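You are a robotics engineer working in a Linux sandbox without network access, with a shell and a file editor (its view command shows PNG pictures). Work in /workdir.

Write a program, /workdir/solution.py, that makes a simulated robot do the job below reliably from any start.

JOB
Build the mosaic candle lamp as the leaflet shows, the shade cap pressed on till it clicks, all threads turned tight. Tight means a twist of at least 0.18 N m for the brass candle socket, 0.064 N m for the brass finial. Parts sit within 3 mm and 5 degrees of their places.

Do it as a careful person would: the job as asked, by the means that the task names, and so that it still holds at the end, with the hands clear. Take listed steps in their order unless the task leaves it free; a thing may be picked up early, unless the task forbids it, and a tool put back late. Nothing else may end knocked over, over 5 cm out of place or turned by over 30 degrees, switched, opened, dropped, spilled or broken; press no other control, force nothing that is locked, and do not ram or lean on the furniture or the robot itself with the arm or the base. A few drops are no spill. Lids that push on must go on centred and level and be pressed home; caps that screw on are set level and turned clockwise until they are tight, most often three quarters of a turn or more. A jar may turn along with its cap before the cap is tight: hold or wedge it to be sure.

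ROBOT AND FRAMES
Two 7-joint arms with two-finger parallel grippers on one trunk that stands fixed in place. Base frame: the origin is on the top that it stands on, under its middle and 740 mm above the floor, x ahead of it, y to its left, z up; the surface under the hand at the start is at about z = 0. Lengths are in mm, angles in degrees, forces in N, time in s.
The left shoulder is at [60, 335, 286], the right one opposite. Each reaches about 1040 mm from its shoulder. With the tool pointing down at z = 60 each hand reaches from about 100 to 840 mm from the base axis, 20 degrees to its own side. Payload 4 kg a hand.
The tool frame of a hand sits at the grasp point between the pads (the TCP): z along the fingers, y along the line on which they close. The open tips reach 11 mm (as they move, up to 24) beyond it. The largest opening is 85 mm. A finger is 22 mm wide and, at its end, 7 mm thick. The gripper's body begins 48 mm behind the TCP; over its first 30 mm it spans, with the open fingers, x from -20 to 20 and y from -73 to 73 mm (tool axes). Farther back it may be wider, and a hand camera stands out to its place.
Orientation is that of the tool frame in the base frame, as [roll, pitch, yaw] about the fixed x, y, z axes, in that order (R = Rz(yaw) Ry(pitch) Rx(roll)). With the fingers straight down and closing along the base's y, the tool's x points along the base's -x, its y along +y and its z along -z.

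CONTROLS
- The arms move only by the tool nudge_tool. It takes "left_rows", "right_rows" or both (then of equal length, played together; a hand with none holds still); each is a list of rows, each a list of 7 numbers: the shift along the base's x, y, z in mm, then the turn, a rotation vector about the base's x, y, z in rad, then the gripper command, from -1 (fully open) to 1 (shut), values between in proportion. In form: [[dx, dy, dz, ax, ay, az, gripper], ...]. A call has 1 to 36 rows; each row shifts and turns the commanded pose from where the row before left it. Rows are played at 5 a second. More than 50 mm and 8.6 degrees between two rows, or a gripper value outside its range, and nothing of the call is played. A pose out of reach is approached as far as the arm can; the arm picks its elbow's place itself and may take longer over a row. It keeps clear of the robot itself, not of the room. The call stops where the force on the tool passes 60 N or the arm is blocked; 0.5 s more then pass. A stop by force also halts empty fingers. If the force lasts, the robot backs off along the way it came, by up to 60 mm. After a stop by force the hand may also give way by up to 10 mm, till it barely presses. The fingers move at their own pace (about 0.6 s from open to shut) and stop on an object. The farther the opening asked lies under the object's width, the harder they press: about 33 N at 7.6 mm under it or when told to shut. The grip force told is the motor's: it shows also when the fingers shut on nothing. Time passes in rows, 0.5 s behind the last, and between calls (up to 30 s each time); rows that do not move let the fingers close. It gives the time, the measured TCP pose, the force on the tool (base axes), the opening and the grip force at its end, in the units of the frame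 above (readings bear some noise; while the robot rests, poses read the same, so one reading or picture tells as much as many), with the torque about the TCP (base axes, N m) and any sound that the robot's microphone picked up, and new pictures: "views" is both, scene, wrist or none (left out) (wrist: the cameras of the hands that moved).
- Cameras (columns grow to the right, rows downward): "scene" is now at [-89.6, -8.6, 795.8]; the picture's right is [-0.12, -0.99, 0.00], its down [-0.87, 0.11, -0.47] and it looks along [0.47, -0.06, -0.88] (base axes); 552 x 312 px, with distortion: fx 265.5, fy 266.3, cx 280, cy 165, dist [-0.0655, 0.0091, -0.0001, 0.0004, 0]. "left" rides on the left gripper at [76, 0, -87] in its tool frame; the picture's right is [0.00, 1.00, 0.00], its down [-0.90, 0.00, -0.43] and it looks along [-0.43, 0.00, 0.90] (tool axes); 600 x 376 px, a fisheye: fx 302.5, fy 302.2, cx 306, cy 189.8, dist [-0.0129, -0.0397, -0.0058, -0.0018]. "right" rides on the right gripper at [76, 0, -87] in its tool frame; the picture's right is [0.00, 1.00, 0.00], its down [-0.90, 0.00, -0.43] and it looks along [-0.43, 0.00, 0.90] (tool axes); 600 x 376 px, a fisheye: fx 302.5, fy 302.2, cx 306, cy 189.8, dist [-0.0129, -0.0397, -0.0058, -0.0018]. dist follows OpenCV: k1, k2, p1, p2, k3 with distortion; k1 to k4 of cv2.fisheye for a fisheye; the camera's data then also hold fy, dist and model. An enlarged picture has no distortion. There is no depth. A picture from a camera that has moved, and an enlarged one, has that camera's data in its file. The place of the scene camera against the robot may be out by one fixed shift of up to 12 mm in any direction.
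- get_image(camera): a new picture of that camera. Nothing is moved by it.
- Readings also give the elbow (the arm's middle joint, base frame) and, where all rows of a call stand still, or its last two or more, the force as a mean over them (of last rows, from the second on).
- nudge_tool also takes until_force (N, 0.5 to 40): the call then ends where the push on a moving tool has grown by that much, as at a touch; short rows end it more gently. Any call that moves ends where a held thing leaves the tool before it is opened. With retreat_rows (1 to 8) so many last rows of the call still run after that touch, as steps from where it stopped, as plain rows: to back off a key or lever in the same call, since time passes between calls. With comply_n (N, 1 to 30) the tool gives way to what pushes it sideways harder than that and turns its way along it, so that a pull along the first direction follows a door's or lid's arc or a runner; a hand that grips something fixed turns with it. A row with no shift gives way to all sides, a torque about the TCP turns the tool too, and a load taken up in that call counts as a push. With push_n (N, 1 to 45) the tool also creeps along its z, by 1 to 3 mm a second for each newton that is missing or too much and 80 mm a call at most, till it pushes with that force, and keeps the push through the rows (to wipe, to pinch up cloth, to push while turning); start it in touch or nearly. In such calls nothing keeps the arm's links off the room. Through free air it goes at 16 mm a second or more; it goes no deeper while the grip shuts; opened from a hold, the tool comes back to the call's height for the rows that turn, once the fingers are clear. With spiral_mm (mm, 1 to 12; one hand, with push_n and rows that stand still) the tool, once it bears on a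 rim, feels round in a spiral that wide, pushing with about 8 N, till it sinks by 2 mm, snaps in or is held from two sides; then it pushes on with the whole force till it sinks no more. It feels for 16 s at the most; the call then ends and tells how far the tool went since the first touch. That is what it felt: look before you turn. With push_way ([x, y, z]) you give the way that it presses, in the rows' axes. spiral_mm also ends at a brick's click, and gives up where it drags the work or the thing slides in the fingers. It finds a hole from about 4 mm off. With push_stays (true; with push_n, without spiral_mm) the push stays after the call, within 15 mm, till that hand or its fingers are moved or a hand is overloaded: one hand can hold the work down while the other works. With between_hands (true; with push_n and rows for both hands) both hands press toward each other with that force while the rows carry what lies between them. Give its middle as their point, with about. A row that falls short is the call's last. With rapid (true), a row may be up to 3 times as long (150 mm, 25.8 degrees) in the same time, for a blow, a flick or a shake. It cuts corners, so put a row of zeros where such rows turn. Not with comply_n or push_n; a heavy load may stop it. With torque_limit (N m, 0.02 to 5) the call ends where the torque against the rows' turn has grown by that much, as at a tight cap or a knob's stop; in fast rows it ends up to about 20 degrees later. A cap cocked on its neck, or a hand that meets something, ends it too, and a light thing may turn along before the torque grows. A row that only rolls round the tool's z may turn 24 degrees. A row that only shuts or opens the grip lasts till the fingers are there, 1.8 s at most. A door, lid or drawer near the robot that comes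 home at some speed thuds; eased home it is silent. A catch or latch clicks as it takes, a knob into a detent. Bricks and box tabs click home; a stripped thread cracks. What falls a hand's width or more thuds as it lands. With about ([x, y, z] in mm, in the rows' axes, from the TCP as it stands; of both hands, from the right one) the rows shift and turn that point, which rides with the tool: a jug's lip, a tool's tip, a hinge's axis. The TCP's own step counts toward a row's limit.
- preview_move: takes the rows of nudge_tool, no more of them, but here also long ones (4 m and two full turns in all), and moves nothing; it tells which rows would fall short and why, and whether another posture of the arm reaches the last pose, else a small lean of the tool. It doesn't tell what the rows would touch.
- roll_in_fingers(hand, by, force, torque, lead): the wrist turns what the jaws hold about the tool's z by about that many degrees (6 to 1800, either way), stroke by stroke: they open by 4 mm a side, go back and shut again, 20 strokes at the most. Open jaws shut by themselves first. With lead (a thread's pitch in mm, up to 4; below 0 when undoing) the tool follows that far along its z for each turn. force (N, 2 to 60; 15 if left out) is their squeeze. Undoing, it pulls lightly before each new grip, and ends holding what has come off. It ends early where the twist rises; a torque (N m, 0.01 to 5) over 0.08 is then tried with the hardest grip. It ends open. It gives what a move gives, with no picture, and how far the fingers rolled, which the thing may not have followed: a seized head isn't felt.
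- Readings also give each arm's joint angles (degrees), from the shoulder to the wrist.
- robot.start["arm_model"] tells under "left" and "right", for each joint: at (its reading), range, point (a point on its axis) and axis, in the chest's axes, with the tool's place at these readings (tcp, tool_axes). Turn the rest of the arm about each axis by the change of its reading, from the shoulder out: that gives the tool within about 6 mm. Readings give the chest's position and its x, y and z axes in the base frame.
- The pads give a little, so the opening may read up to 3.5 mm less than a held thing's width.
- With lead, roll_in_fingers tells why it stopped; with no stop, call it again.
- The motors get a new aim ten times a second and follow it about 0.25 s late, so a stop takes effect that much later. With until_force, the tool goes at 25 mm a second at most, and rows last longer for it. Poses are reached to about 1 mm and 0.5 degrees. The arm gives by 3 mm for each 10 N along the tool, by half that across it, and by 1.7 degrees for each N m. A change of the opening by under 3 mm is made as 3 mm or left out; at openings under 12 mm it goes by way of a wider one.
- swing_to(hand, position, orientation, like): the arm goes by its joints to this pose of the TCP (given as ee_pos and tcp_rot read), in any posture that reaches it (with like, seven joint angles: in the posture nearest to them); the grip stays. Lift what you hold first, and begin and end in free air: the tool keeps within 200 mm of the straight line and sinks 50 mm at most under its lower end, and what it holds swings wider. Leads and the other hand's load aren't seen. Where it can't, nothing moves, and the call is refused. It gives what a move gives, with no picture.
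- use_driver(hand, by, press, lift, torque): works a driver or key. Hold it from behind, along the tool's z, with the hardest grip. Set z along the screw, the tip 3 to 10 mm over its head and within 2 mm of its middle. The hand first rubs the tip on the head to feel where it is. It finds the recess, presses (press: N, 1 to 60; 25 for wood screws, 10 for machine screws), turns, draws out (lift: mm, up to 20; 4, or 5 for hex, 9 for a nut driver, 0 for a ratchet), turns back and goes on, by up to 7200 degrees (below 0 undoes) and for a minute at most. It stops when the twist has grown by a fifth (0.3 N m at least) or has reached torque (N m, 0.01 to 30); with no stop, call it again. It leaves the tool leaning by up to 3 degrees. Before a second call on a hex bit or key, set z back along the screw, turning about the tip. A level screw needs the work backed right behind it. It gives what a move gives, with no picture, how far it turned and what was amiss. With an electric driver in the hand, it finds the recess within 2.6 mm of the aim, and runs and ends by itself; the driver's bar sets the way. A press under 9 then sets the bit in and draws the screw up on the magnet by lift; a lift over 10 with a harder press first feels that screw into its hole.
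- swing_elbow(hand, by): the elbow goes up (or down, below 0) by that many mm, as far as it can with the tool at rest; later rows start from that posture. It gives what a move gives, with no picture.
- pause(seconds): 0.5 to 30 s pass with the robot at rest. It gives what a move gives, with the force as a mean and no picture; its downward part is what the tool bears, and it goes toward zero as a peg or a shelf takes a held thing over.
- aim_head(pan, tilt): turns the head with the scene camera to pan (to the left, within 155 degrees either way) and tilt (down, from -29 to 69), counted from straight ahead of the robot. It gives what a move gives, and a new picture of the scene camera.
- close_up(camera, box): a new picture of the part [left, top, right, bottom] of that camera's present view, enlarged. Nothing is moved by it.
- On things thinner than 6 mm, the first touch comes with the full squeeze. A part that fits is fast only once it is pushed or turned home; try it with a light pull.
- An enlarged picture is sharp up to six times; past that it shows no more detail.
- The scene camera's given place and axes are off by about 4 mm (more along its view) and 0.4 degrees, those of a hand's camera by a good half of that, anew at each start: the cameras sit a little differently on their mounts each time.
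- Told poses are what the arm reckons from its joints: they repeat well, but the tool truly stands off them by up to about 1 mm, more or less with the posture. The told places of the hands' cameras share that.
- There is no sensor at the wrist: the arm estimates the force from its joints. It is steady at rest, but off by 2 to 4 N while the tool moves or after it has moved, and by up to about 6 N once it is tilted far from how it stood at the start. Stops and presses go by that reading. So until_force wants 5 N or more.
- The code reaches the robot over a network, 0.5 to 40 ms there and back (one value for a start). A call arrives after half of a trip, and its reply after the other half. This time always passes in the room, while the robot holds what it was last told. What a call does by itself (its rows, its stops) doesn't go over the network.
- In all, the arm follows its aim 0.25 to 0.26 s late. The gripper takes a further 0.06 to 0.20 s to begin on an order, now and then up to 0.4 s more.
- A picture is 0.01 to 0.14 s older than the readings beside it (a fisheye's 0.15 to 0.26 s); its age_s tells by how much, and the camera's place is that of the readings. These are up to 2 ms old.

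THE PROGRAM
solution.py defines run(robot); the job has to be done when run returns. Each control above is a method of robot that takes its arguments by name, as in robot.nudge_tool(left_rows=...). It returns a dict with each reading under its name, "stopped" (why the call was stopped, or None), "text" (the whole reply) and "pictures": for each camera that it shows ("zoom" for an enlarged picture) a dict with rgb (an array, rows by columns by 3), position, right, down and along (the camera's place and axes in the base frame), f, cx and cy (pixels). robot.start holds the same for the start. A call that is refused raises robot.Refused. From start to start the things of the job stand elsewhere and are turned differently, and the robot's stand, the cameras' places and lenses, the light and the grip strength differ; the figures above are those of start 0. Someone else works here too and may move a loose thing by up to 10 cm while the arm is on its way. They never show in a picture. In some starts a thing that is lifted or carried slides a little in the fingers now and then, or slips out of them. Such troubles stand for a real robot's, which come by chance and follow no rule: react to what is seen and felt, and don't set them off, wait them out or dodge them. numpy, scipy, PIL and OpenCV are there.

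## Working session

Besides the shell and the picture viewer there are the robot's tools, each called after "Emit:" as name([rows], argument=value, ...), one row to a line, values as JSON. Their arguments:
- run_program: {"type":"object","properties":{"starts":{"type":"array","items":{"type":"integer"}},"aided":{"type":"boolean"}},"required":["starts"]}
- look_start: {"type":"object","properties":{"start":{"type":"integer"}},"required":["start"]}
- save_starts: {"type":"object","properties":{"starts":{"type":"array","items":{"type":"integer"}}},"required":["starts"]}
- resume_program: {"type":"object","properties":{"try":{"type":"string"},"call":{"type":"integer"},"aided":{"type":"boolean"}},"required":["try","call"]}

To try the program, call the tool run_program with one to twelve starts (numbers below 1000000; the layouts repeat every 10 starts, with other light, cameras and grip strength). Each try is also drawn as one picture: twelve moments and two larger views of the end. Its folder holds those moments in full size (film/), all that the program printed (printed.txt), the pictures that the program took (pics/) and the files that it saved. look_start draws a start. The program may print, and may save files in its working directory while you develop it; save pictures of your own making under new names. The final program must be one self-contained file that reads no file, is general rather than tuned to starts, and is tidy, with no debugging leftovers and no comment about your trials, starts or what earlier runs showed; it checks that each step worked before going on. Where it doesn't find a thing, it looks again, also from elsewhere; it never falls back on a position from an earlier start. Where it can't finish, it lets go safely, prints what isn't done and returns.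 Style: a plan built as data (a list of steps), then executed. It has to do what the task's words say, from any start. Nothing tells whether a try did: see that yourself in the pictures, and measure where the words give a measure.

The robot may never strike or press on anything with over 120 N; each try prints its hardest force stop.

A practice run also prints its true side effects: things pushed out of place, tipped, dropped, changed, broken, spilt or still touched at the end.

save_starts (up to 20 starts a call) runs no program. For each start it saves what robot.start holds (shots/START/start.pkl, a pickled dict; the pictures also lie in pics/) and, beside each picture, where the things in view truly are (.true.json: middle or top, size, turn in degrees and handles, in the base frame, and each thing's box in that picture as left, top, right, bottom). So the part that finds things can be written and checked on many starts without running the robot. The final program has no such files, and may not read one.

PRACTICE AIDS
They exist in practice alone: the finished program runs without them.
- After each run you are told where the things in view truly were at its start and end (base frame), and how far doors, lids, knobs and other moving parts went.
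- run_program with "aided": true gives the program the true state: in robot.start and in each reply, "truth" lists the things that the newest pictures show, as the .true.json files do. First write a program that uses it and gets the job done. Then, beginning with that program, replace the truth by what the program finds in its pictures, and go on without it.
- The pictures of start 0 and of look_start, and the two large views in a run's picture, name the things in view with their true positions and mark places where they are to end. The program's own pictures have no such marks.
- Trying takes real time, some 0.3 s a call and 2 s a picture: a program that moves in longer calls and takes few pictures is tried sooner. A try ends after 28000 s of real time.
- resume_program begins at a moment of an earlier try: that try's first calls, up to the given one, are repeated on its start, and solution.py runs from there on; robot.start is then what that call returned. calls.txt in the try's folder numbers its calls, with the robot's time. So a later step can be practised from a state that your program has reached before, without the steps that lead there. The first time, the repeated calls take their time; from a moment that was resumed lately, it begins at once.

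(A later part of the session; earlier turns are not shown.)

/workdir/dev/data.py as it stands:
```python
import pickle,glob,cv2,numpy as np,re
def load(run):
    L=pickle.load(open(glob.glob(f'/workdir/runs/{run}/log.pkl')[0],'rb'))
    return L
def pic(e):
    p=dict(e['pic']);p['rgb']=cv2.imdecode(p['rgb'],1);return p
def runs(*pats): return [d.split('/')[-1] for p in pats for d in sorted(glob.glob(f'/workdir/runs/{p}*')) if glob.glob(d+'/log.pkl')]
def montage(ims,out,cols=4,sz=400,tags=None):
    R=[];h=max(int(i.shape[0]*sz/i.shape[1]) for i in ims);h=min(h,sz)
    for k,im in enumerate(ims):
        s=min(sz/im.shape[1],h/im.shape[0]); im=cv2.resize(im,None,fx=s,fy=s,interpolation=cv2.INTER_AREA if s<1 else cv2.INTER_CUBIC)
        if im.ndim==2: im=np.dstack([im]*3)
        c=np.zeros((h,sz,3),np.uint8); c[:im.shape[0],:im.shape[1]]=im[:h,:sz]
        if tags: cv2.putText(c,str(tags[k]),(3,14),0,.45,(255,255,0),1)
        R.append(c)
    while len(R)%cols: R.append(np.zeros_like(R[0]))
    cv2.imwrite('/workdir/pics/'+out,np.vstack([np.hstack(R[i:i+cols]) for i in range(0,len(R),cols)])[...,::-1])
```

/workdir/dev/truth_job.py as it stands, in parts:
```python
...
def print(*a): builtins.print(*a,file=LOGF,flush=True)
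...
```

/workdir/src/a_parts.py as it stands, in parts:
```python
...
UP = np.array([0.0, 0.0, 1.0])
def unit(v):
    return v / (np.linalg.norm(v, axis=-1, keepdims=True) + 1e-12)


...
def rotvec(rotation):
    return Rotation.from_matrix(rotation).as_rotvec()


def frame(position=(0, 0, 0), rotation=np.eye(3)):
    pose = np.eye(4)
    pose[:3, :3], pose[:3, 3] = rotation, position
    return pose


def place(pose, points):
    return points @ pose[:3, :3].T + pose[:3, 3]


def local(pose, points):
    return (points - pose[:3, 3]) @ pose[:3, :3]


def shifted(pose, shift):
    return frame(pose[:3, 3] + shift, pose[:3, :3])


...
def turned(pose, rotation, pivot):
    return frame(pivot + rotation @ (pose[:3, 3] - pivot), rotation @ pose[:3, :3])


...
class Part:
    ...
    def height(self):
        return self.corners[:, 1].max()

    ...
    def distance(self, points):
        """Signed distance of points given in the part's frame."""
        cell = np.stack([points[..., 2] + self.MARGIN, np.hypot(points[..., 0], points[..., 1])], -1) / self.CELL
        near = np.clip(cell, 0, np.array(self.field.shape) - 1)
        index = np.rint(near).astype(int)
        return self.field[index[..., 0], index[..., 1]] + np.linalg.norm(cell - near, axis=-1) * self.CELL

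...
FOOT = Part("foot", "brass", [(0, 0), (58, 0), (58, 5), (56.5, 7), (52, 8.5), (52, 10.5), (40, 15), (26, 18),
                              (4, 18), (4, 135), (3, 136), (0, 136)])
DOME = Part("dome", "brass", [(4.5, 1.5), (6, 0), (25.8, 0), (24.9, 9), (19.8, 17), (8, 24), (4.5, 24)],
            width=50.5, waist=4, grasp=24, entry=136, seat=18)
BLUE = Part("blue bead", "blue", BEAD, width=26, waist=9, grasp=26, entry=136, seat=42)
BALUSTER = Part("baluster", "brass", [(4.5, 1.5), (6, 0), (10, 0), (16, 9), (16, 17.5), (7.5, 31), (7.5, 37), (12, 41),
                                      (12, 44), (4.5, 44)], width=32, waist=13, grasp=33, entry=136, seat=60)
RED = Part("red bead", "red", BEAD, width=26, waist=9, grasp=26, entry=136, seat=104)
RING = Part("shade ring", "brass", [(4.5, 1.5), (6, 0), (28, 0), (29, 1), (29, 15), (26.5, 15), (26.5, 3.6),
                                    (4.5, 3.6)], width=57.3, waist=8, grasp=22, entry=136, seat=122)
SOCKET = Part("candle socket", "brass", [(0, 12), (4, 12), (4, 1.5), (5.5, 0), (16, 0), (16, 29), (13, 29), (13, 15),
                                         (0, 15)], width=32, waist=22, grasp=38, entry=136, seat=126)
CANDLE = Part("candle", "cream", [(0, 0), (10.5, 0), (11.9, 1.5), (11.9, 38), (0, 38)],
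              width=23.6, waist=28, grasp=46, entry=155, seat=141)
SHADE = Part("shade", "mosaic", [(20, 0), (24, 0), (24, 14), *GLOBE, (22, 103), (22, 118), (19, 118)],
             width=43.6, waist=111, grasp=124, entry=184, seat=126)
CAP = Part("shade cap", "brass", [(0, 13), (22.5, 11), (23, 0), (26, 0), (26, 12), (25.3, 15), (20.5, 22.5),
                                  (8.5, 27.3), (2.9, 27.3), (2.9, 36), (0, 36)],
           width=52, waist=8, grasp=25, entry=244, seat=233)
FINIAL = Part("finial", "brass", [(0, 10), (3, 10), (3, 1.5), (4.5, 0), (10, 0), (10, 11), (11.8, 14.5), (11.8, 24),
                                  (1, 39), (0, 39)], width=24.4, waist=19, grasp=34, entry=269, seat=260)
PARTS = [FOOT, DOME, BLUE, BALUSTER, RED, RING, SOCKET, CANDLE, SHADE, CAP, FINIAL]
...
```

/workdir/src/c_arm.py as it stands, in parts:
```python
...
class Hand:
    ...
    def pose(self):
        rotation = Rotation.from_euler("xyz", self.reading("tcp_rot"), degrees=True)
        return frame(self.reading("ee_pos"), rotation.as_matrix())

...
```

View /workdir/pics/m1.png

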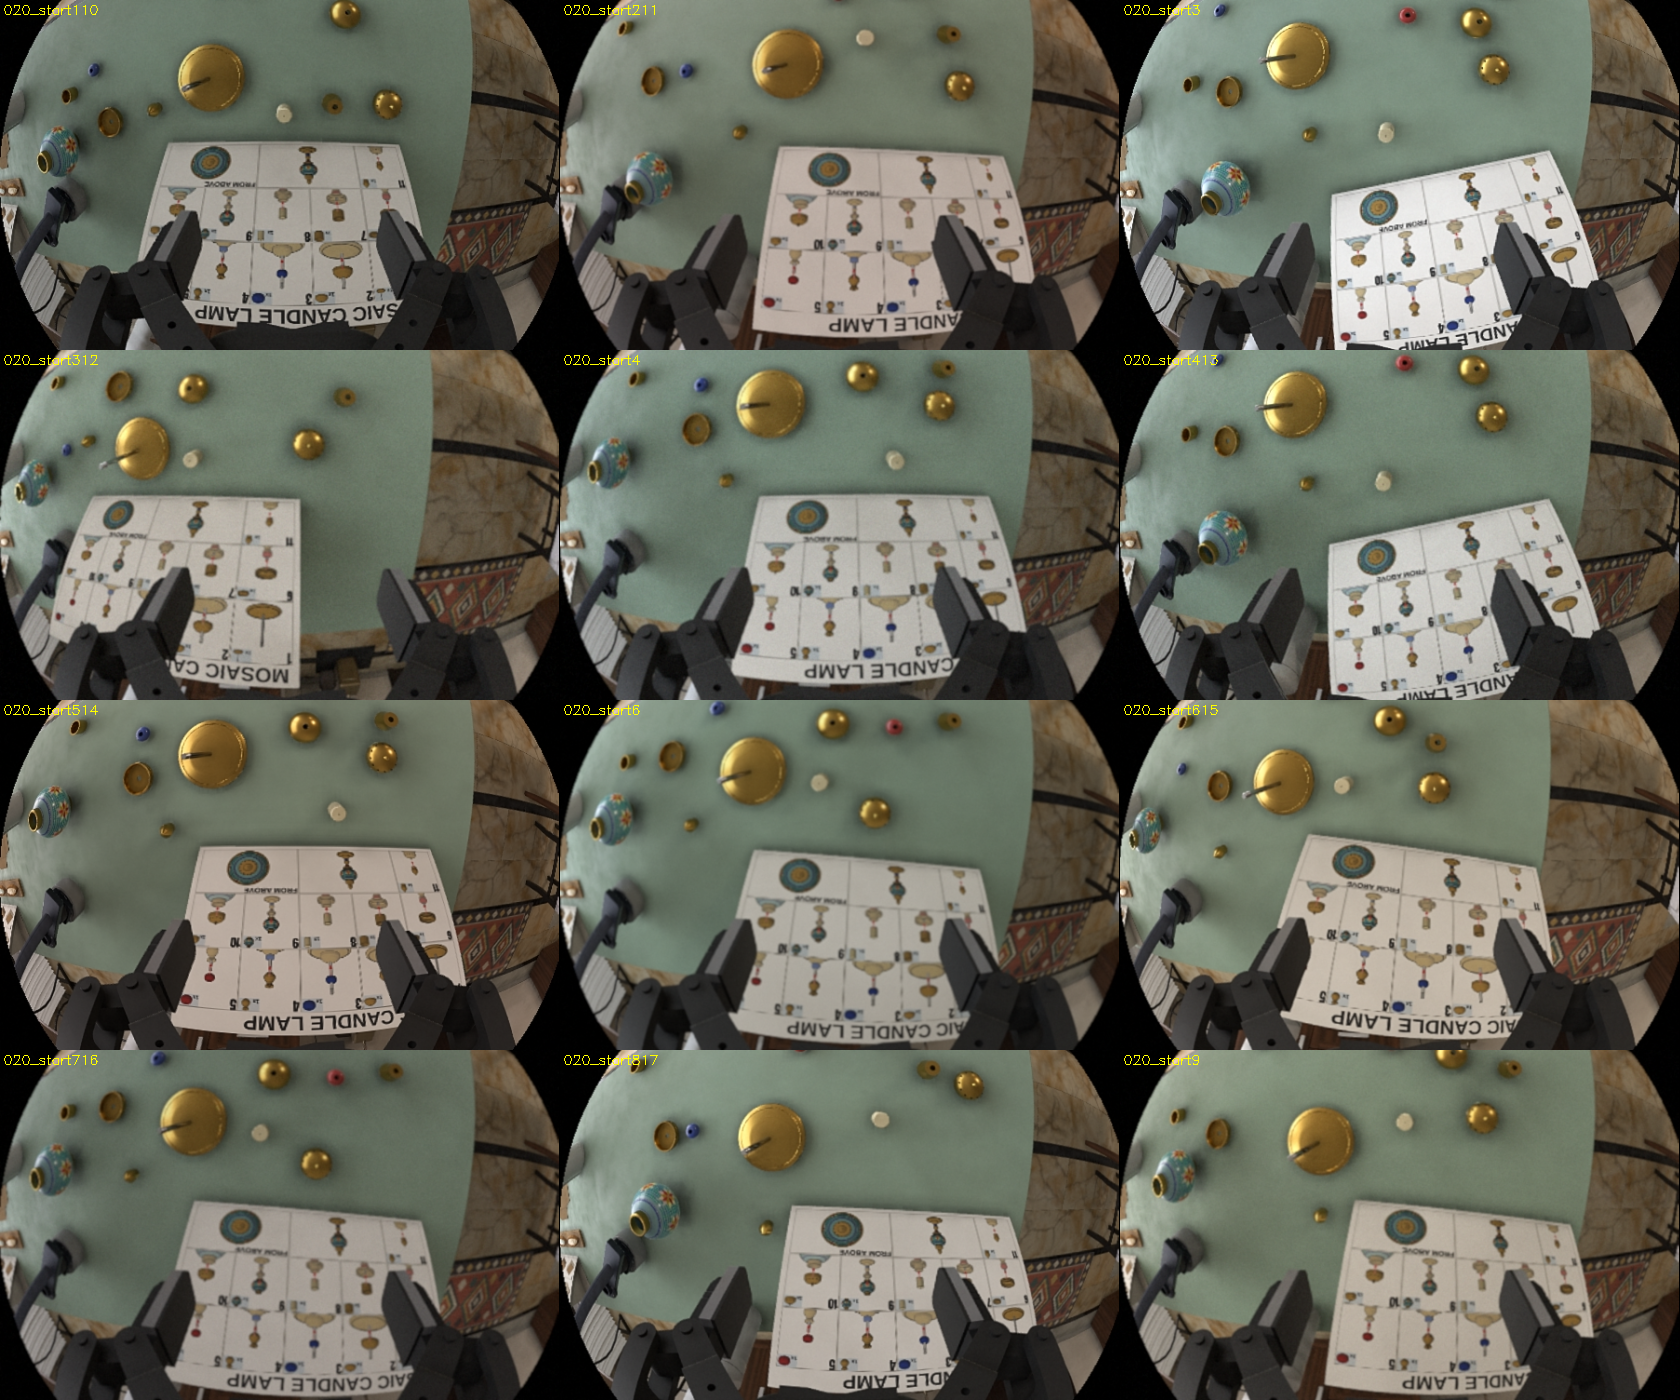

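```bash
cd /workdir && cat > src/b_vision.py <<'E'


# ------------------------------------------------------------------ pictures

class Picture:
    """A picture with its lens and its place. `mount` corrects the told place of the camera."""

    def __init__(self, data, mount=np.eye(4), table=None):
        self.rgb = cv2.GaussianBlur(data["rgb"].astype(np.float32), (0, 0), 0.7)
        self.told = frame(data["position"], np.column_stack([data["right"], data["down"], data["along"]]))
        self.pose = self.told @ mount
        self.focal = np.array([data["f"], data.get("fy", data["f"])], float)
        self.centre = np.array([data["cx"], data["cy"]], float)
        self.size = np.array(self.rgb.shape[1::-1])
        # The lens, as a table from the angle off its axis to the distance from the picture's centre.
        self.angles = np.linspace(0, 1.2, 1200)
        k = data.get("dist", [0, 0])
        if data.get("model") == "fisheye":
            self.radii = self.angles * np.polyval([*k[::-1], 1], self.angles ** 2)
        else:
            self.radii = np.tan(self.angles) * np.polyval([k[1], k[0], 1], np.tan(self.angles) ** 2)
        self.table = self.commonest_tint() if table is None else table

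    @property
    def eye(self):
        return self.pose[:3, 3]

    def project(self, points):
        x, y, z = np.moveaxis(local(self.pose, points), -1, 0)
        off = np.hypot(x, y) + 1e-9
        radius = np.interp(np.arctan2(off, z), self.angles, self.radii, right=50) / off
        return np.stack([x * radius, y * radius], -1) * self.focal + self.centre

    def point_at(self, pixel, z):
        """Where the ray through a pixel meets that height."""
        off = (np.asarray(pixel) - self.centre) / self.focal
        angle = np.interp(np.linalg.norm(off), self.radii, self.angles)
        ray = self.pose[:3, :3] @ np.r_[unit(off) * np.sin(angle), np.cos(angle)]
        return self.eye + ray * (z - self.eye[2]) / min(ray[2], -0.05)

    def grain(self, point):
        """The size of a pixel at a point."""
        ray = unit(point - self.eye)
        steps = np.linalg.svd(ray[None])[2][1:]
        return 1 / max(np.linalg.norm(self.project(point + steps) - self.project(point), axis=1).min(), 0.05)

    def shows(self, points, margin=2):
        pixels = self.project(points)
        return ((pixels >= margin) & (pixels < self.size - margin)).all(-1)

    def sample(self, image, points):
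        pixels = self.project(points).astype(np.float32).reshape(-1, points.shape[-2], 2)
        values = cv2.remap(image, pixels, None, cv2.INTER_LINEAR, borderMode=cv2.BORDER_REPLICATE)
        return values.reshape(points.shape[:-1] + image.shape[2:])

    @cached_property
    def tint(self):
        """Red and blue against green, free of the brightness."""
        return (self.rgb[..., ::2] - self.rgb[..., 1:2]) / (self.rgb.sum(-1, keepdims=True) + 12)

    def commonest_tint(self):
        """The tint of the table: the commonest one that is not a grey."""
        tints = cv2.blur(self.tint, (5, 5))[self.rgb.sum(-1) > 150]
        counts, reds, blues = np.histogram2d(*tints.T, bins=80, range=[(-0.2, 0.2)] * 2)
        counts[reds[:-1] > -0.02] = 0
        i, j = np.unravel_index(ndimage.gaussian_filter(counts, 1.5).argmax(), counts.shape)
        near = tints[np.linalg.norm(tints - [reds[i], blues[j]], axis=1) < 0.025]
        return np.median(near, axis=0) if len(near) else np.array([reds[i], blues[j]])

    @cached_property
    def foreign(self):
        """0 where the picture shows the bare table, 1 where it shows something else."""
        off = np.linalg.norm(cv2.GaussianBlur(self.tint, (0, 0), 0.8) - self.table, axis=-1)
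        return np.maximum(np.clip((off - 0.025) / 0.025, 0, 1), self.rgb.sum(-1) < 70).astype(np.float32)
E
cd dev && cat > lib.py <<'E'
import sys,types
def build(*files):
    m=types.ModuleType('sol');sys.modules['sol']=m
    exec(compile(''.join(open('/workdir/src/'+f).read() for f in files),'/workdir/dev/_cat.py','exec'),m.__dict__)
    open('/workdir/dev/_cat.py','w').write(''.join(open('/workdir/src/'+f).read() for f in files))
    return m
import glob,os
build(*sorted(os.path.basename(f) for f in glob.glob('/workdir/src/?_*.py')))
from sol import *
from data import *
NAMES={'brass lamp foot':FOOT,'brass dome':DOME,'blue bead':BLUE,'brass baluster':BALUSTER,'red bead':RED,'brass shade ring':RING,'brass candle socket':SOCKET,'short lamp candle':CANDLE,'mosaic lamp shade':SHADE,'brass shade cap':CAP,'brass finial':FINIAL}
BY={p.name:p for p in PARTS};TN={p:n for n,p in NAMES.items()}
def tpose(e,p):
    t=e['truth'][TN[p]];return frame([*t['centre'][:2],t['foot_top_z'][0]])
E
python - <<'E'
from lib import *
ims=[];tags=[]
for r in runs('020'):
    L=load(r);out=[]
    for t in ('survey0','survey1','cal1','hover:dome','scene'):
        e=[e for e in L if e['tag']==t][0];P=Picture(pic(e));out.append(P.table.round(3).tolist())
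        if r[-3:] in('211','514','t6') or r.endswith('t3'):
            if t in('survey1','hover:dome','scene'): ims.append((P.foreign*255).astype(np.uint8));tags.append(r+t)
    print(r,out)
montage(ims,'m1.png',3,520,tags)
E
```

```text
020_start110 [[-0.03999999910593033, -0.04699999839067459], [-0.041999999433755875, -0.04500000178813934], [-0.04100000113248825, -0.04600000008940697], [-0.04100000113248825, -0.04699999839067459], [-0.035999998450279236, -0.05299999937415123]]
020_start211 [[-0.02500000037252903, -0.05000000074505806], [-0.027000000700354576, -0.04500000178813934], [-0.026000000536441803, -0.04800000041723251], [-0.02500000037252903, -0.05000000074505806], [-0.039000000804662704, -0.04600000008940697]]
020_start3 [[-0.04500000178813934, -0.039000000804662704], [-0.04699999839067459, -0.03700000047683716], [-0.04699999839067459, -0.03700000047683716], [-0.04500000178813934, -0.039000000804662704], [-0.041999999433755875, -0.039000000804662704]]
020_start312 [[-0.03799999877810478, -0.04800000041723251], [-0.03999999910593033, -0.04500000178813934], [-0.03999999910593033, -0.04600000008940697], [-0.03999999910593033, -0.04600000008940697], [-0.039000000804662704, -0.041999999433755875]]
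020_start4 [[-0.04699999839067459, -0.04100000113248825], [-0.04800000041723251, -0.03999999910593033], [-0.04800000041723251, -0.03999999910593033], [-0.04699999839067459, -0.04100000113248825], [-0.03799999877810478, -0.04800000041723251]]
020_start413 [[-0.04600000008940697, -0.04600000008940697], [-0.04800000041723251, -0.0430000014603138], [-0.04699999839067459, -0.04399999976158142], [-0.04500000178813934, -0.04699999839067459], [-0.04699999839067459, -0.05000000074505806]]
020_start514 [[-0.023000000044703484, -0.052000001072883606], [-0.02500000037252903, -0.05000000074505806], [-0.024000000208616257, -0.050999999046325684], [-0.024000000208616257, -0.050999999046325684], [-0.03799999877810478, -0.04100000113248825]]
020_start6 [[-0.0430000014603138, -0.04899999871850014], [-0.04500000178813934, -0.04600000008940697], [-0.04399999976158142, -0.04699999839067459], [-0.04399999976158142, -0.04699999839067459], [-0.0430000014603138, -0.06199999898672104]]
020_start615 [[-0.03200000151991844, -0.054999999701976776], [-0.03400000184774399, -0.05400000140070915], [-0.032999999821186066, -0.054999999701976776], [-0.03200000151991844, -0.0560000017285347], [-0.04500000178813934, -0.04100000113248825]]
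020_start716 [[-0.03400000184774399, -0.04699999839067459], [-0.035999998450279236, -0.04500000178813934], [-0.035999998450279236, -0.04699999839067459], [-0.03500000014901161, -0.04699999839067459], [-0.024000000208616257, -0.054999999701976776]]
020_start817 [[-0.035999998450279236, -0.04800000041723251], [-0.03799999877810478, -0.04399999976158142], [-0.03799999877810478, -0.04800000041723251], [-0.03799999877810478, -0.04699999839067459], [-0.041999999433755875, -0.052000001072883606]]
020_start9 [[-0.03200000151991844, -0.05700000002980232], [-0.032999999821186066, -0.0560000017285347], [-0.03200000151991844, -0.05700000002980232], [-0.03200000151991844, -0.05700000002980232], [-0.03799999877810478, -0.05400000140070915]]
```

View /workdir/pics/m1.png

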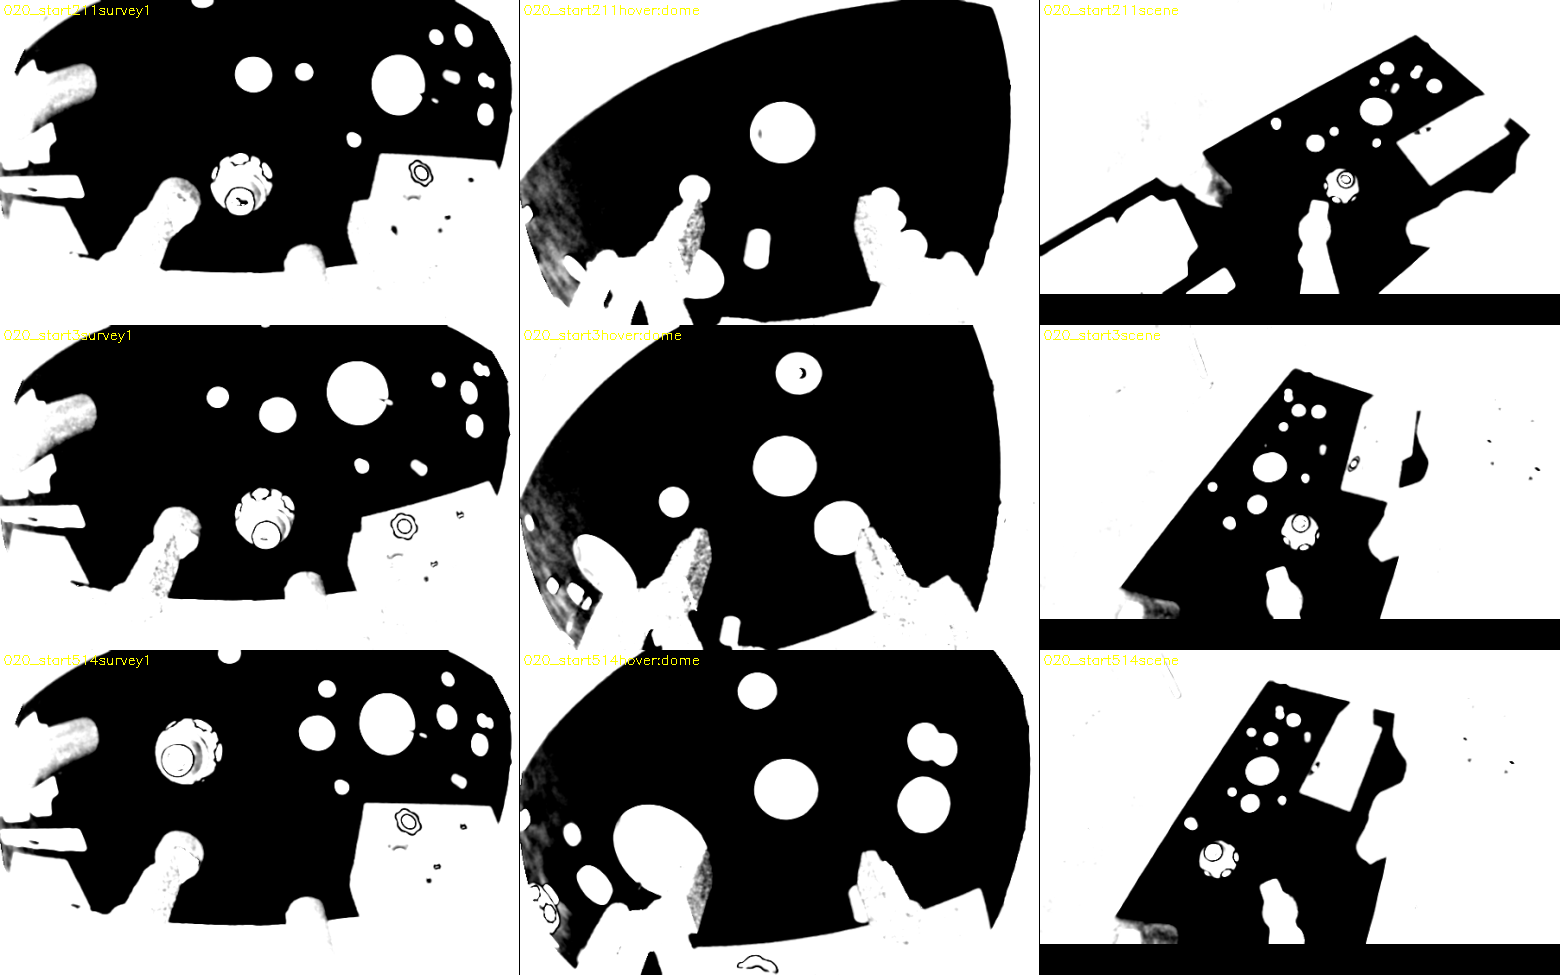

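```bash
cd /workdir && python - <<'E'
s=open('src/b_vision.py').read()
a=s.index('        off = np.linalg.norm(cv2.GaussianBlur(self.tint')
s=s[:a]+'''        off = np.linalg.norm(cv2.GaussianBlur(self.tint, (0, 0), 0.6) - self.table, axis=-1)
        level = np.maximum(0.4 * cv2.dilate(off, np.ones((5, 5))), 0.038)
        mask = np.maximum(np.clip(1.5 * off / level - 1, 0, 1), self.rgb.sum(-1) < 70).astype(np.float32)
        return cv2.morphologyEx(mask, cv2.MORPH_CLOSE, np.ones((4, 4)), anchor=(2, 2)) if False else ndimage.grey_closing(mask, 5)

    @cached_property
    def features(self):
        """Two colour differences and a little of the brightness, in which edges are sought."""
        return np.dstack([self.rgb[..., ::2] - self.rgb[..., 1:2], 0.4 * self.rgb[..., 1]])


# ------------------------------------------------------------------ fitting parts to pictures

@dataclass
class Outline:
    """Points on the edges that a part shows, with their directions across the edge."""
    points: np.ndarray
    normals: np.ndarray
    outer: np.ndarray      # whether the background lies beside the point


def outline(part, pose, eye, hiders=(), count=60):
    """The silhouette and the creases of a part, without what it or the `hiders` cover."""
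    eye_here = local(pose, eye)
    away, bearing = np.hypot(*eye_here[:2]) + 1e-6, np.arctan2(eye_here[1], eye_here[0])
    spacing = 2 * np.pi * max(part.radius, 16) / count
    corners = part.corners
    sides = np.roll(corners, -1, axis=0) - corners
    faces = unit(sides[:, ::-1] * [1, -1])
    rows = []      # radius, height, bearing from the eye's, and the edge's direction (outward, round, up)
    for i, (corner, side, face) in enumerate(zip(corners, sides, faces)):
        if corner[0] == 0 and side[0] == 0:
            continue
        level = corner - [0, eye_here[2]]
        if abs(face @ level) < abs(face[0] * away):
            graze, steps = np.arccos(face @ level / (face[0] * away)), int(np.linalg.norm(side) / spacing) + 1
            rows += [(*(corner + side * (k + 0.5) / steps), sign * graze, side[0], 0, side[1])
                     for k in range(steps) for sign in (-1, 1)]
        if corner[0] > 1.5:
            round_ = np.linspace(0, 2 * np.pi, max(int(2 * np.pi * corner[0] / spacing), 24), endpoint=False)
            this, last = (f @ level < f[0] * away * np.cos(round_) for f in (face, faces[i - 1]))
            seen = (this != last) | (this & last & (face @ faces[i - 1] < 0.75))
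            rows += [(*corner, angle, 0, 1, 0) for angle in round_[seen]]
    r, z, angle, outward, round_, up = np.array(rows).T
    cos, sin = np.cos(angle + bearing), np.sin(angle + bearing)
    points = np.column_stack([r * cos, r * sin, z])
    rays = unit(eye_here - points)
    normals = unit(np.cross(rays, np.column_stack([outward * cos - round_ * sin, outward * sin + round_ * cos, up])))

    path = rays[:, None] * np.arange(1, 2.5 * part.radius + part.height, 1.5 + spacing / 8)[:, None]
    visible = part.distance(points[:, None] + path).min(1) > -0.4
    points, normals, path = points[visible], normals[visible], path[visible]
    beside = [part.distance((points + side * normals)[:, None] - path + path[:, :1]).min(1) for side in (-1.2, 1.2)]
    normals *= np.where(beside[1] >= beside[0], 1, -1)[:, None]
    points, normals, outer = place(pose, points), normals @ pose[:3, :3].T, np.maximum(*beside) > 0.5
    for other, other_pose in hiders:
        path = points[:, None] + unit(eye - points)[:, None] * np.arange(1, 330, 3)[:, None]
        visible = other.distance(local(other_pose, path)).min(1) > -0.3
        points, normals, outer = points[visible], normals[visible], outer[visible]
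    return Outline(points, normals, outer)


def edge_profiles(picture, edges, span):
    """How strong an edge is at each offset across the outline: offsets, and strengths from 0 to 1."""
    step = max(picture.grain(edges.points.mean(0)) * 0.7, span / 30)
    offsets = np.arange(-int(span / step) - 4, int(span / step) + 5) * step
    values = picture.sample(picture.features, edges.points[:, None] + edges.normals[:, None] * offsets[:, None])
    slope = np.linalg.norm(ndimage.gaussian_filter1d(values, 1.3, axis=1, order=1), axis=-1)
    slope /= ndimage.gaussian_filter1d(values[..., 2], 2, axis=1) + 12
    crest = ndimage.maximum_filter1d(slope, 9, axis=1)
    strength = (slope / (crest + 1e-9)) ** 4 * crest ** 2 / (crest ** 2 + 0.012 ** 2)
    strength[:, :3] = strength[:, -3:] = 0
    return offsets, strength * picture.shows(edges.points, 6)[:, None]


def rigid_rates(edges, pivot):
    """How a shift (mm) and a turn (rad) about the pivot move each point across its edge."""
    return np.hstack([edges.normals, np.cross(edges.points - pivot, edges.normals)])


def nudged(pose, change, pivot):
    return shifted(turned(pose, cv2.Rodrigues(change[3:])[0], pivot), change[:3])


def pull_to_edges(sets, slack, done, reach):
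    """The change of the unknowns that brings outlines onto edges.

    Each set holds offsets, strengths and rates. `slack` is how far each unknown is trusted to
    stay from its first value, and `done` how far it has already gone.
    """
    change = np.zeros(len(slack))
    for blur in np.geomspace(reach, reach / 3, 6):
        normal, pull = np.diag(1 / slack ** 2), -(done + change) / slack ** 2
        for offsets, strength, rates in sets:
            step = offsets[1] - offsets[0]
            width = max(blur, 1.5 * step)
            misses = offsets - (rates @ change)[:, None]
            weights = strength * np.exp(-0.5 * (misses / width) ** 2)
            total = weights.sum(1) + 1e-9
            trust = total / (total + 1.0) / (width + 0.3) ** 2
            normal += rates.T @ (rates * trust[:, None])
            pull += rates.T @ (trust * (weights * misses).sum(1) / total)
        change += np.linalg.solve(normal, pull)
    return change


UPRIGHT = np.array([10, 10, 1e-3, 1e-6, 1e-6, 1e-6])     # slack of a part that stands on a known height
FALLEN = np.array([10, 10, 0.7, 0.03, 0.03, 0.5])
FREE = np.array([10, 10, 10, 0.2, 0.2, 0.2])


def refine(part, pose, pictures, slack, hiders=(), reach=2.0):
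    """The nearby pose whose outline lies best on the edges in the pictures."""
    done = np.zeros(6)
    for reach in (reach, reach / 2, reach / 4, 0.4):
        pivot, sets = place(pose, UP * part.height / 2), []
        for picture in pictures:
            edges = outline(part, pose, picture.eye, hiders, 90)
            if len(edges.points):
                sets.append((*edge_profiles(picture, edges, 2.5 * reach + 0.5), rigid_rates(edges, pivot)))
        change = pull_to_edges(sets, slack, done, reach)
        pose, done = nudged(pose, change, pivot), done + change
    return pose


def agreement(part, pose, picture, hiders=()):
    """For each point of the outline in view, how well the picture has an edge there; and the outline."""
    edges = outline(part, pose, picture.eye, hiders, 90)
    shown = picture.shows(edges.points, 6)
    edges = Outline(edges.points[shown], edges.normals[shown], edges.outer[shown])
    if len(edges.points) < 12:
        return np.zeros(1), edges
    offsets, strength = edge_profiles(picture, edges, 1.0)
    width = 0.35 + 0.5 * (offsets[1] - offsets[0])
    return (strength * np.exp(-0.5 * (offsets / width) ** 4)).max(1), edges


def grid(span, step, first=(1, 0, 0), second=(0, 1, 0)):
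    ticks = np.arange(-int(span / step), int(span / step) + 1) * step
    return (ticks[:, None, None] * np.array(first) + ticks[None, :, None] * np.array(second)).reshape(-1, 3)


def scan_table(part, pose, picture, span, step, hiders=()):
    """The level shift of a pose at which its silhouette best parts something from the table: (score, pose)."""
    edges = outline(part, pose, picture.eye, hiders, 36)
    if edges.outer.sum() < 8:
        return 0.0, pose
    points, normals = edges.points[edges.outer], edges.normals[edges.outer]
    shifts, gap = grid(span, step), max(0.7 * step, 1.3 * picture.grain(pose[:3, 3]))
    inside, outside = (picture.sample(picture.foreign, shifts[:, None] + (points + side * normals))
                       for side in (-gap, gap))
    scores = (inside * (1.25 - outside) * picture.shows(shifts[:, None] + points)).mean(1) - 0.25
    return scores.max(), shifted(pose, shifts[scores.argmax()])


def scan_free(part, poses, picture, shifts, gap):
    """Of these poses and shifts, the one with the most contrast across its outline."""
    best = []
    for pose in poses:
        edges = outline(part, pose, picture.eye, count=40)
        one, two = (picture.sample(picture.features, shifts[:, None] + (edges.points + side * edges.normals))
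                    for side in (-gap, gap))
        contrast = np.linalg.norm(one - two, axis=-1) / (one[..., 2] + two[..., 2] + 24)
        scores = (contrast / (contrast + 0.12)).mean(1)
        best.append((scores.max(), shifted(pose, shifts[scores.argmax()])))
    return [pose for _, pose in sorted(best, key=lambda entry: -entry[0])]
'''
s=s.replace("cv2.morphologyEx(mask, cv2.MORPH_CLOSE, np.ones((4, 4)), anchor=(2, 2)) if False else ","")
open('src/b_vision.py','w').write(s)
E
cd dev && cat >> lib.py <<'E'
def draw(P,part,pose,hiders=(),im=None,size=None):
    if im is None: im=np.clip(P.rgb*1.25,0,255).astype(np.uint8).copy()
    a,e=agreement(part,pose,P,hiders)
    for uv,q,o in zip(P.project(e.points),a,e.outer):
        cv2.circle(im,tuple(np.rint(uv*8).astype(int)),16 if o else 11,(0,255,0) if q>.5 else (255,0,255),-1,shift=3)
    return im
def table_of(L,cam='right'): return Picture(pic([e for e in L if e['tag']=='survey1'][0])).table
E
python - <<'E'
from lib import *
import time
L=load('020_start6');tb=table_of(L);ims=[];tags=[]
for e in L:
    if e['tag'].startswith(('hoverz','calz1')):
        p=BY[e['tag'].split(':')[1]] if ':' in e['tag'] else FOOT;P=Picture(pic(e),table=tb);t0=time.time()
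        T=tpose(e,p);sc,q=scan_table(p,T,P,10,1.5);t1=time.time();q=refine(p,q,[P],UPRIGHT);t2=time.time();a,_=agreement(p,q,P)
        print(p.name,round(sc,2),(q-T)[:3,3].round(2),a.mean().round(2),len(a),round(t1-t0,3),round(t2-t1,3))
        ims.append(draw(P,p,q));tags.append(p.name)
montage(ims,'m1.png',4,430,tags)
E
```

```text
foot 0.99 [-0.18 -1.38 -0.  ] 0.7 324 0.039 0.056
dome 0.79 [-0.78 -1.34 -0.  ] 0.82 131 0.033 0.019
blue bead 0.66 [-0.06 -0.38 -0.  ] 0.79 132 0.03 0.016
baluster 0.97 [-1.45 -1.28 -0.  ] 0.86 214 0.032 0.029
red bead 0.64 [-0.6  -1.33 -0.  ] 0.83 132 0.03 0.017
shade ring 0.92 [ 0.04 -0.03  0.  ] 0.69 317 0.032 0.029
candle socket 0.64 [-0.1  -1.29  0.  ] 0.66 300 0.031 0.031
candle 0.96 [-1.61 -1.28  0.  ] 0.91 161 0.032 0.019
shade 0.31 [-0.24  0.45 -0.  ] 0.62 201 0.035 0.037
shade cap 0.95 [-0.8  -1.74 -0.  ] 0.85 154 0.031 0.022
finial 0.99 [ 0.04 -0.73 -0.  ] 0.78 107 0.028 0.016
```

View /workdir/pics/m1.png

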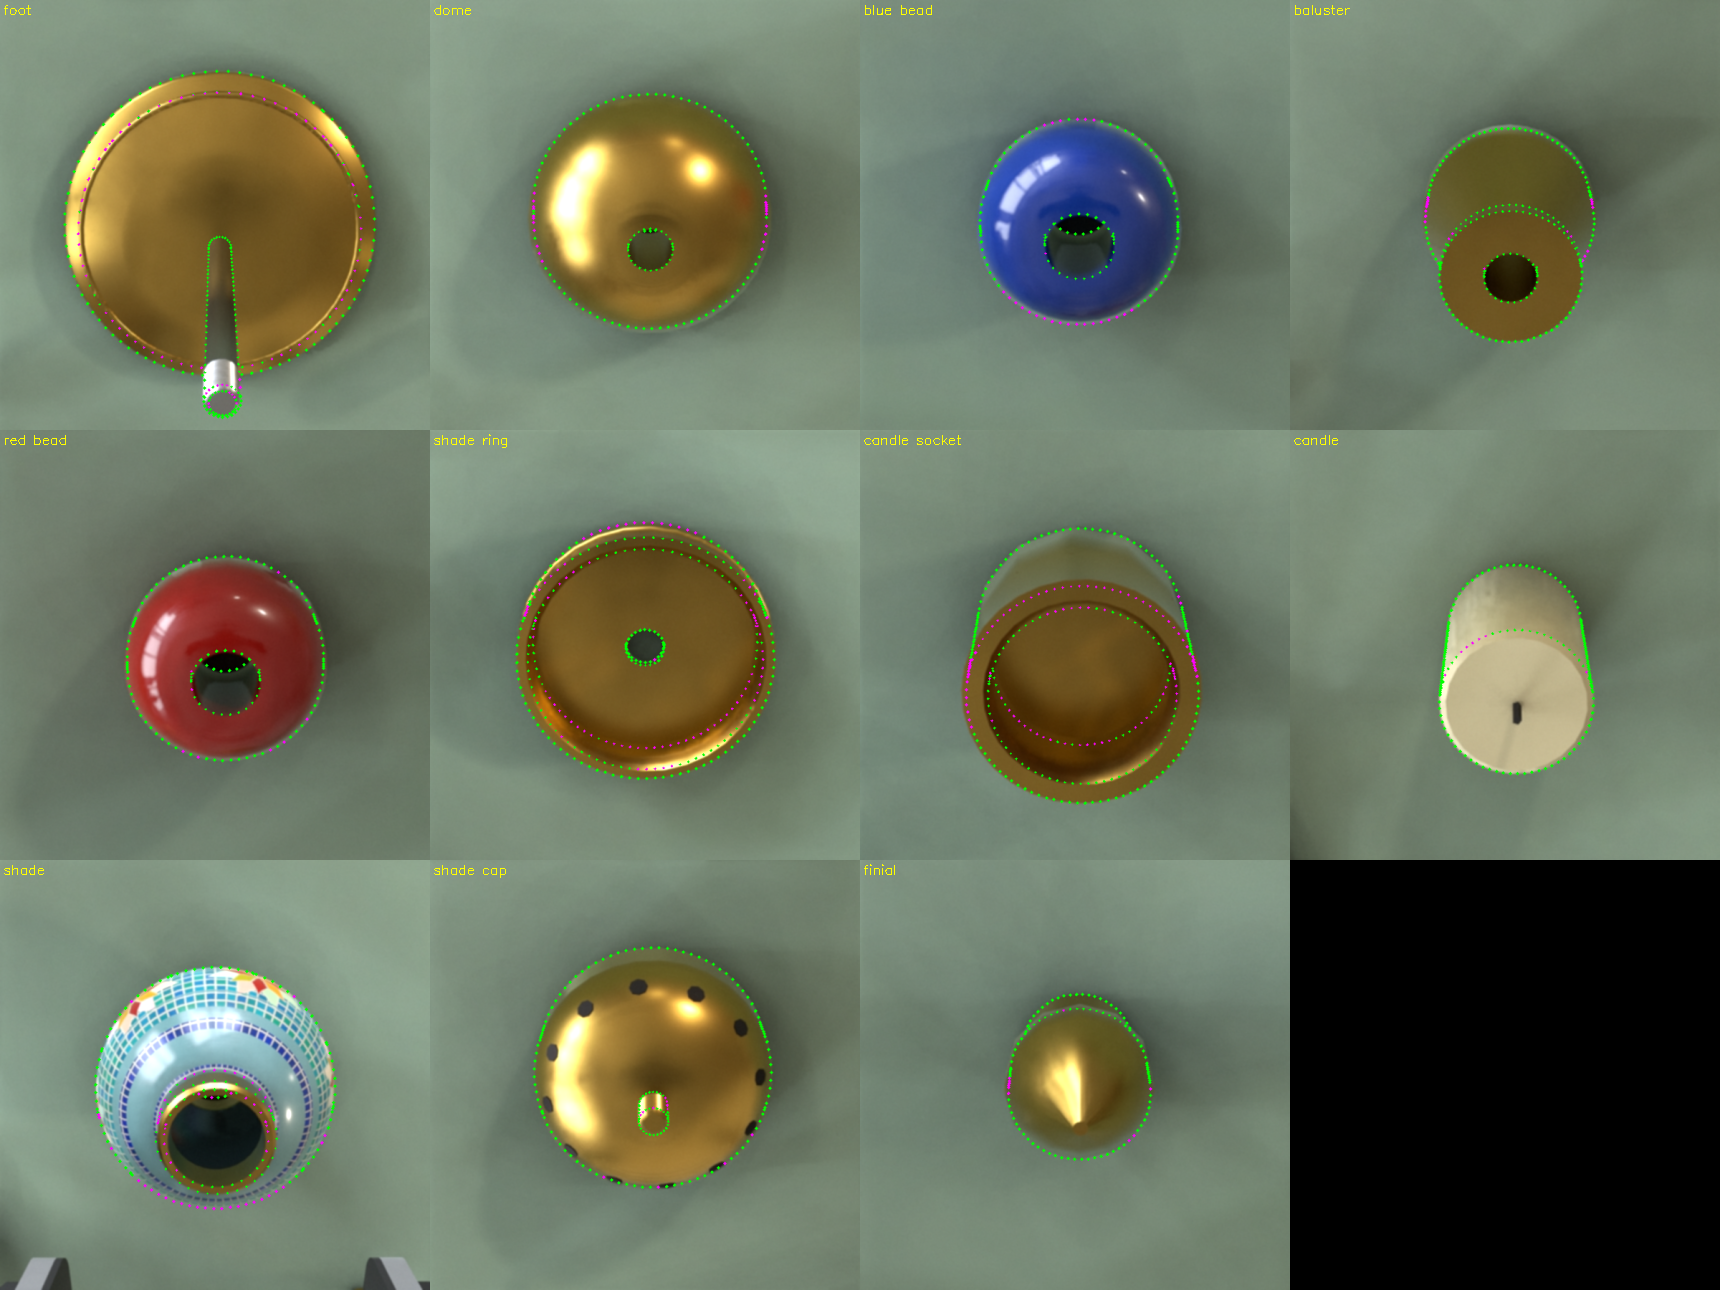

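```bash
cd /workdir && cat >> src/b_vision.py <<'E'


def calibrate(pictures, foot):
    """From pictures of the foot taken all round it: the camera's mount, and the foot's pose."""
    slack, done, mount = np.array([10, 10, 3, 3, 3, 0.005, 0.005, 0.005]), np.zeros(8), np.eye(4)
    for reach in (3.0, 2.0, 1.0, 0.6, 0.4):
        sets = []
        for picture in pictures:
            picture.pose = picture.told @ mount
            edges = outline(FOOT, foot, picture.eye, count=120)
            rates = rigid_rates(edges, picture.eye)
            axes = picture.pose[:3, :3]
            sets.append((*edge_profiles(picture, edges, 2.5 * reach + 0.5),
                         np.hstack([rates[:, :2], -rates[:, :3] @ axes, -rates[:, 3:] @ axes])))
        done += pull_to_edges(sets, slack, done, reach)
        foot = frame(np.r_[start + done[:2], 0])
        mount = frame(done[2:5], cv2.Rodrigues(done[5:])[0])
    return mount, foot
E
sed -i 's/    slack, done, mount = np.array(\[10, 10, 3, 3, 3, 0.005, 0.005, 0.005\]), np.zeros(8), np.eye(4)/    slack, done = np.array([10, 10, 3, 3, 3, 0.005, 0.005, 0.005]), np.zeros(8)\n    mount, start = np.eye(4), foot[:2, 3]/' src/b_vision.py
cd dev && cat > cal.py <<'E'
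from lib import *
M={}
for r in runs('018','019','020'):
    L=load(r);tb=table_of(L)
    E=[e for e in L if e['tag'].startswith('calz')];Ps=[Picture(pic(e),table=tb) for e in E]
    T=tpose(E[0],FOOT)
    f0=np.mean([refine(FOOT,scan_table(FOOT,T,P,8,1.5)[1],[P],UPRIGHT) for P in Ps],0)
    m,f=calibrate(Ps,f0);M[r]=m
    res=[]
    for e in L:
        if e['tag'].startswith(('hoverz','surveyz')):
            p=BY[e['tag'].split(':')[1]];P=Picture(pic(e),m,tb);T2=tpose(e,p)
            if e['truth'][TN[p]]['tilt']>3: continue
            res.append((refine(p,T2,[P],UPRIGHT)-T2)[:2,3])
    for P in Ps: P.pose=P.told@m
    print(r,'t',m[:3,3].round(1),'w',np.degrees(rotvec(m[:3,:3])).round(2),'foot',(f-T)[:2,3].round(1),'each',[ (refine(FOOT,f,[P],UPRIGHT)-f)[:2,3].round(2).tolist() for P in Ps],'parts',np.mean(res,0).round(1),np.std(res,0).round(2))
pickle.dump(M,open('mounts.pkl','wb'))
E
time python cal.py
```

```text
018_start1 t [ 1.5  4.4 -1.9] w [ 0.34 -0.1  -0.01] foot [-0.2 -0.2] each [[0.05, -0.17], [0.17, 0.13], [0.89, -1.9]] parts [0.8 0.2] [0.87 0.89]
019_start2 t [-1.6  0.7 -5.3] w [-0.02 -0.07 -0.  ] foot [-1.3  0.1] each [[-0.02, 0.11], [-0.21, -0.23], [0.1, -0.07]] parts [-0.7  0.8] [0.64 0.79]
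019_start5 t [-0.7  3.4 -0.3] w [0.09 0.02 0.01] foot [-0.8 -1. ] each [[-0.03, 0.04], [-0.02, -0.02], [0.04, -0.04]] parts [-0.2 -0.3] [0.66 0.67]
019_start7 t [ 2.5  2.6 -7.1] w [-0.05 -0.19 -0.11] foot [-1.6 -0.6] each [[0.2, 0.04], [-0.25, 0.02], [0.27, -0.74]] parts [-1.6  0.1] [0.53 0.55]
019_start8 t [ 0.6  0.5 -0. ] w [0.2  0.11 0.05] foot [-0.8  1. ] each [[-0.06, 0.07], [-0.07, -0.07], [0.01, 0.04]] parts [-0.4  1.2] [0.53 0.75]
020_start110 t [-0.7  1.7 -7.7] w [ 0.02 -0.1  -0.04] foot [-0.2 -0.8] each [[0.03, -0.01], [0.37, -2.4], [-1.51, -2.69]] parts [ 0.9 -1.1] [0.74 0.86]
020_start211 t [2.2 1.  1.2] w [-0.38  0.1   0.04] foot [1.8 1.3] each [[-0.01, 0.07], [-0.15, -0.08], [0.24, -0.52]] parts [1.5 0.9] [0.65 1.01]
020_start3 t [ 0.2 -2.5 -3.3] w [-0.06  0.09  0.05] foot [ 0.5 -1.4] each [[-0.05, 0.13], [-0.45, -0.51], [0.1, -0.06]] parts [ 0.9 -1.5] [0.5  0.66]
020_start312 t [ 0.1  0.8 -1.2] w [ 0.27 -0.31 -0.14] foot [-1.3 -1.3] each [[-0.05, 0.06], [-0.07, -0.08], [0.06, -0.0]] parts [-0.9 -0.5] [0.49 0.74]
020_start4 t [ 1.3  0.3 -4. ] w [-0.01 -0.07 -0.01] foot [ 0.3 -0.1] each [[0.15, -0.04], [-0.07, 0.07], [0.22, -0.57]] parts [ 1.1 -0.1] [0.75 0.73]
020_start413 t [1.  1.2 2. ] w [0.17 0.03 0.01] foot [-0.7  3.2] each [[-0.26, 0.04], [-0.1, -0.07], [0.98, -0.35]] parts [0.4 0.3] [0.5  0.56]
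020_start514 t [ 0.1 -1.1 -2.4] w [-0.02 -0.26 -0.13] foot [-1.9  0.4] each [[-0.01, 0.1], [-0.38, -0.28], [0.08, -0.09]] parts [-0.9  0.3] [0.54 0.53]
020_start6 t [-1.3 -0.5 -1.5] w [-0.15 -0.05  0.01] foot [-1.3 -0.5] each [[-0.04, 0.07], [-0.06, -0.09], [0.05, -0.05]] parts [-1.1  0.3] [0.41 0.49]
020_start615 t [ 0.9  0.4 -0.8] w [0.15 0.17 0.05] foot [-0.4 -0.3] each [[-0.15, 0.08], [-0.06, -0.19], [0.05, 0.06]] parts [0.2 0.2] [0.88 0.59]
020_start716 t [-1.6 -0.1  1.4] w [ 0.14 -0.2  -0.09] foot [0.3 1.4] each [[-0.13, 0.08], [-0.04, -0.12], [0.03, 0.06]] parts [0.4 1.3] [0.51 0.75]
020_start817 t [ 2.5  0.8 -2.4] w [ 0.24 -0.34 -0.2 ] foot [ 1.8 -1.6] each [[0.11, 0.02], [-0.15, 0.03], [0.05, -0.22]] parts [ 1.7 -0.8] [0.82 0.72]
020_start9 t [-0.2  0.3  1.7] w [ 0.05 -0.07 -0.01] foot [-1.  -1.7] each [[0.04, 0.05], [-0.11, 0.0], [0.21, -0.41]] parts [-0.  -0.6] [0.66 0.57]
real	0m19.537s
user	0m19.442s
sys	0m0.296s
```

```bash
cd /workdir/dev && python - <<'E'
from lib import *
L=pickle.load(open('/workdir/runs/007_start0/log.pkl','rb'))
ims=[];tags=[]
for n,p,t,R in L:
    if n.endswith('_under'):
        im=p['rgb'];ims.append(np.clip(im*1.5,0,255).astype(np.uint8));tags.append(n)
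montage(ims,'m1.png',5,350,tags)
E
```

```text
(no output)
```

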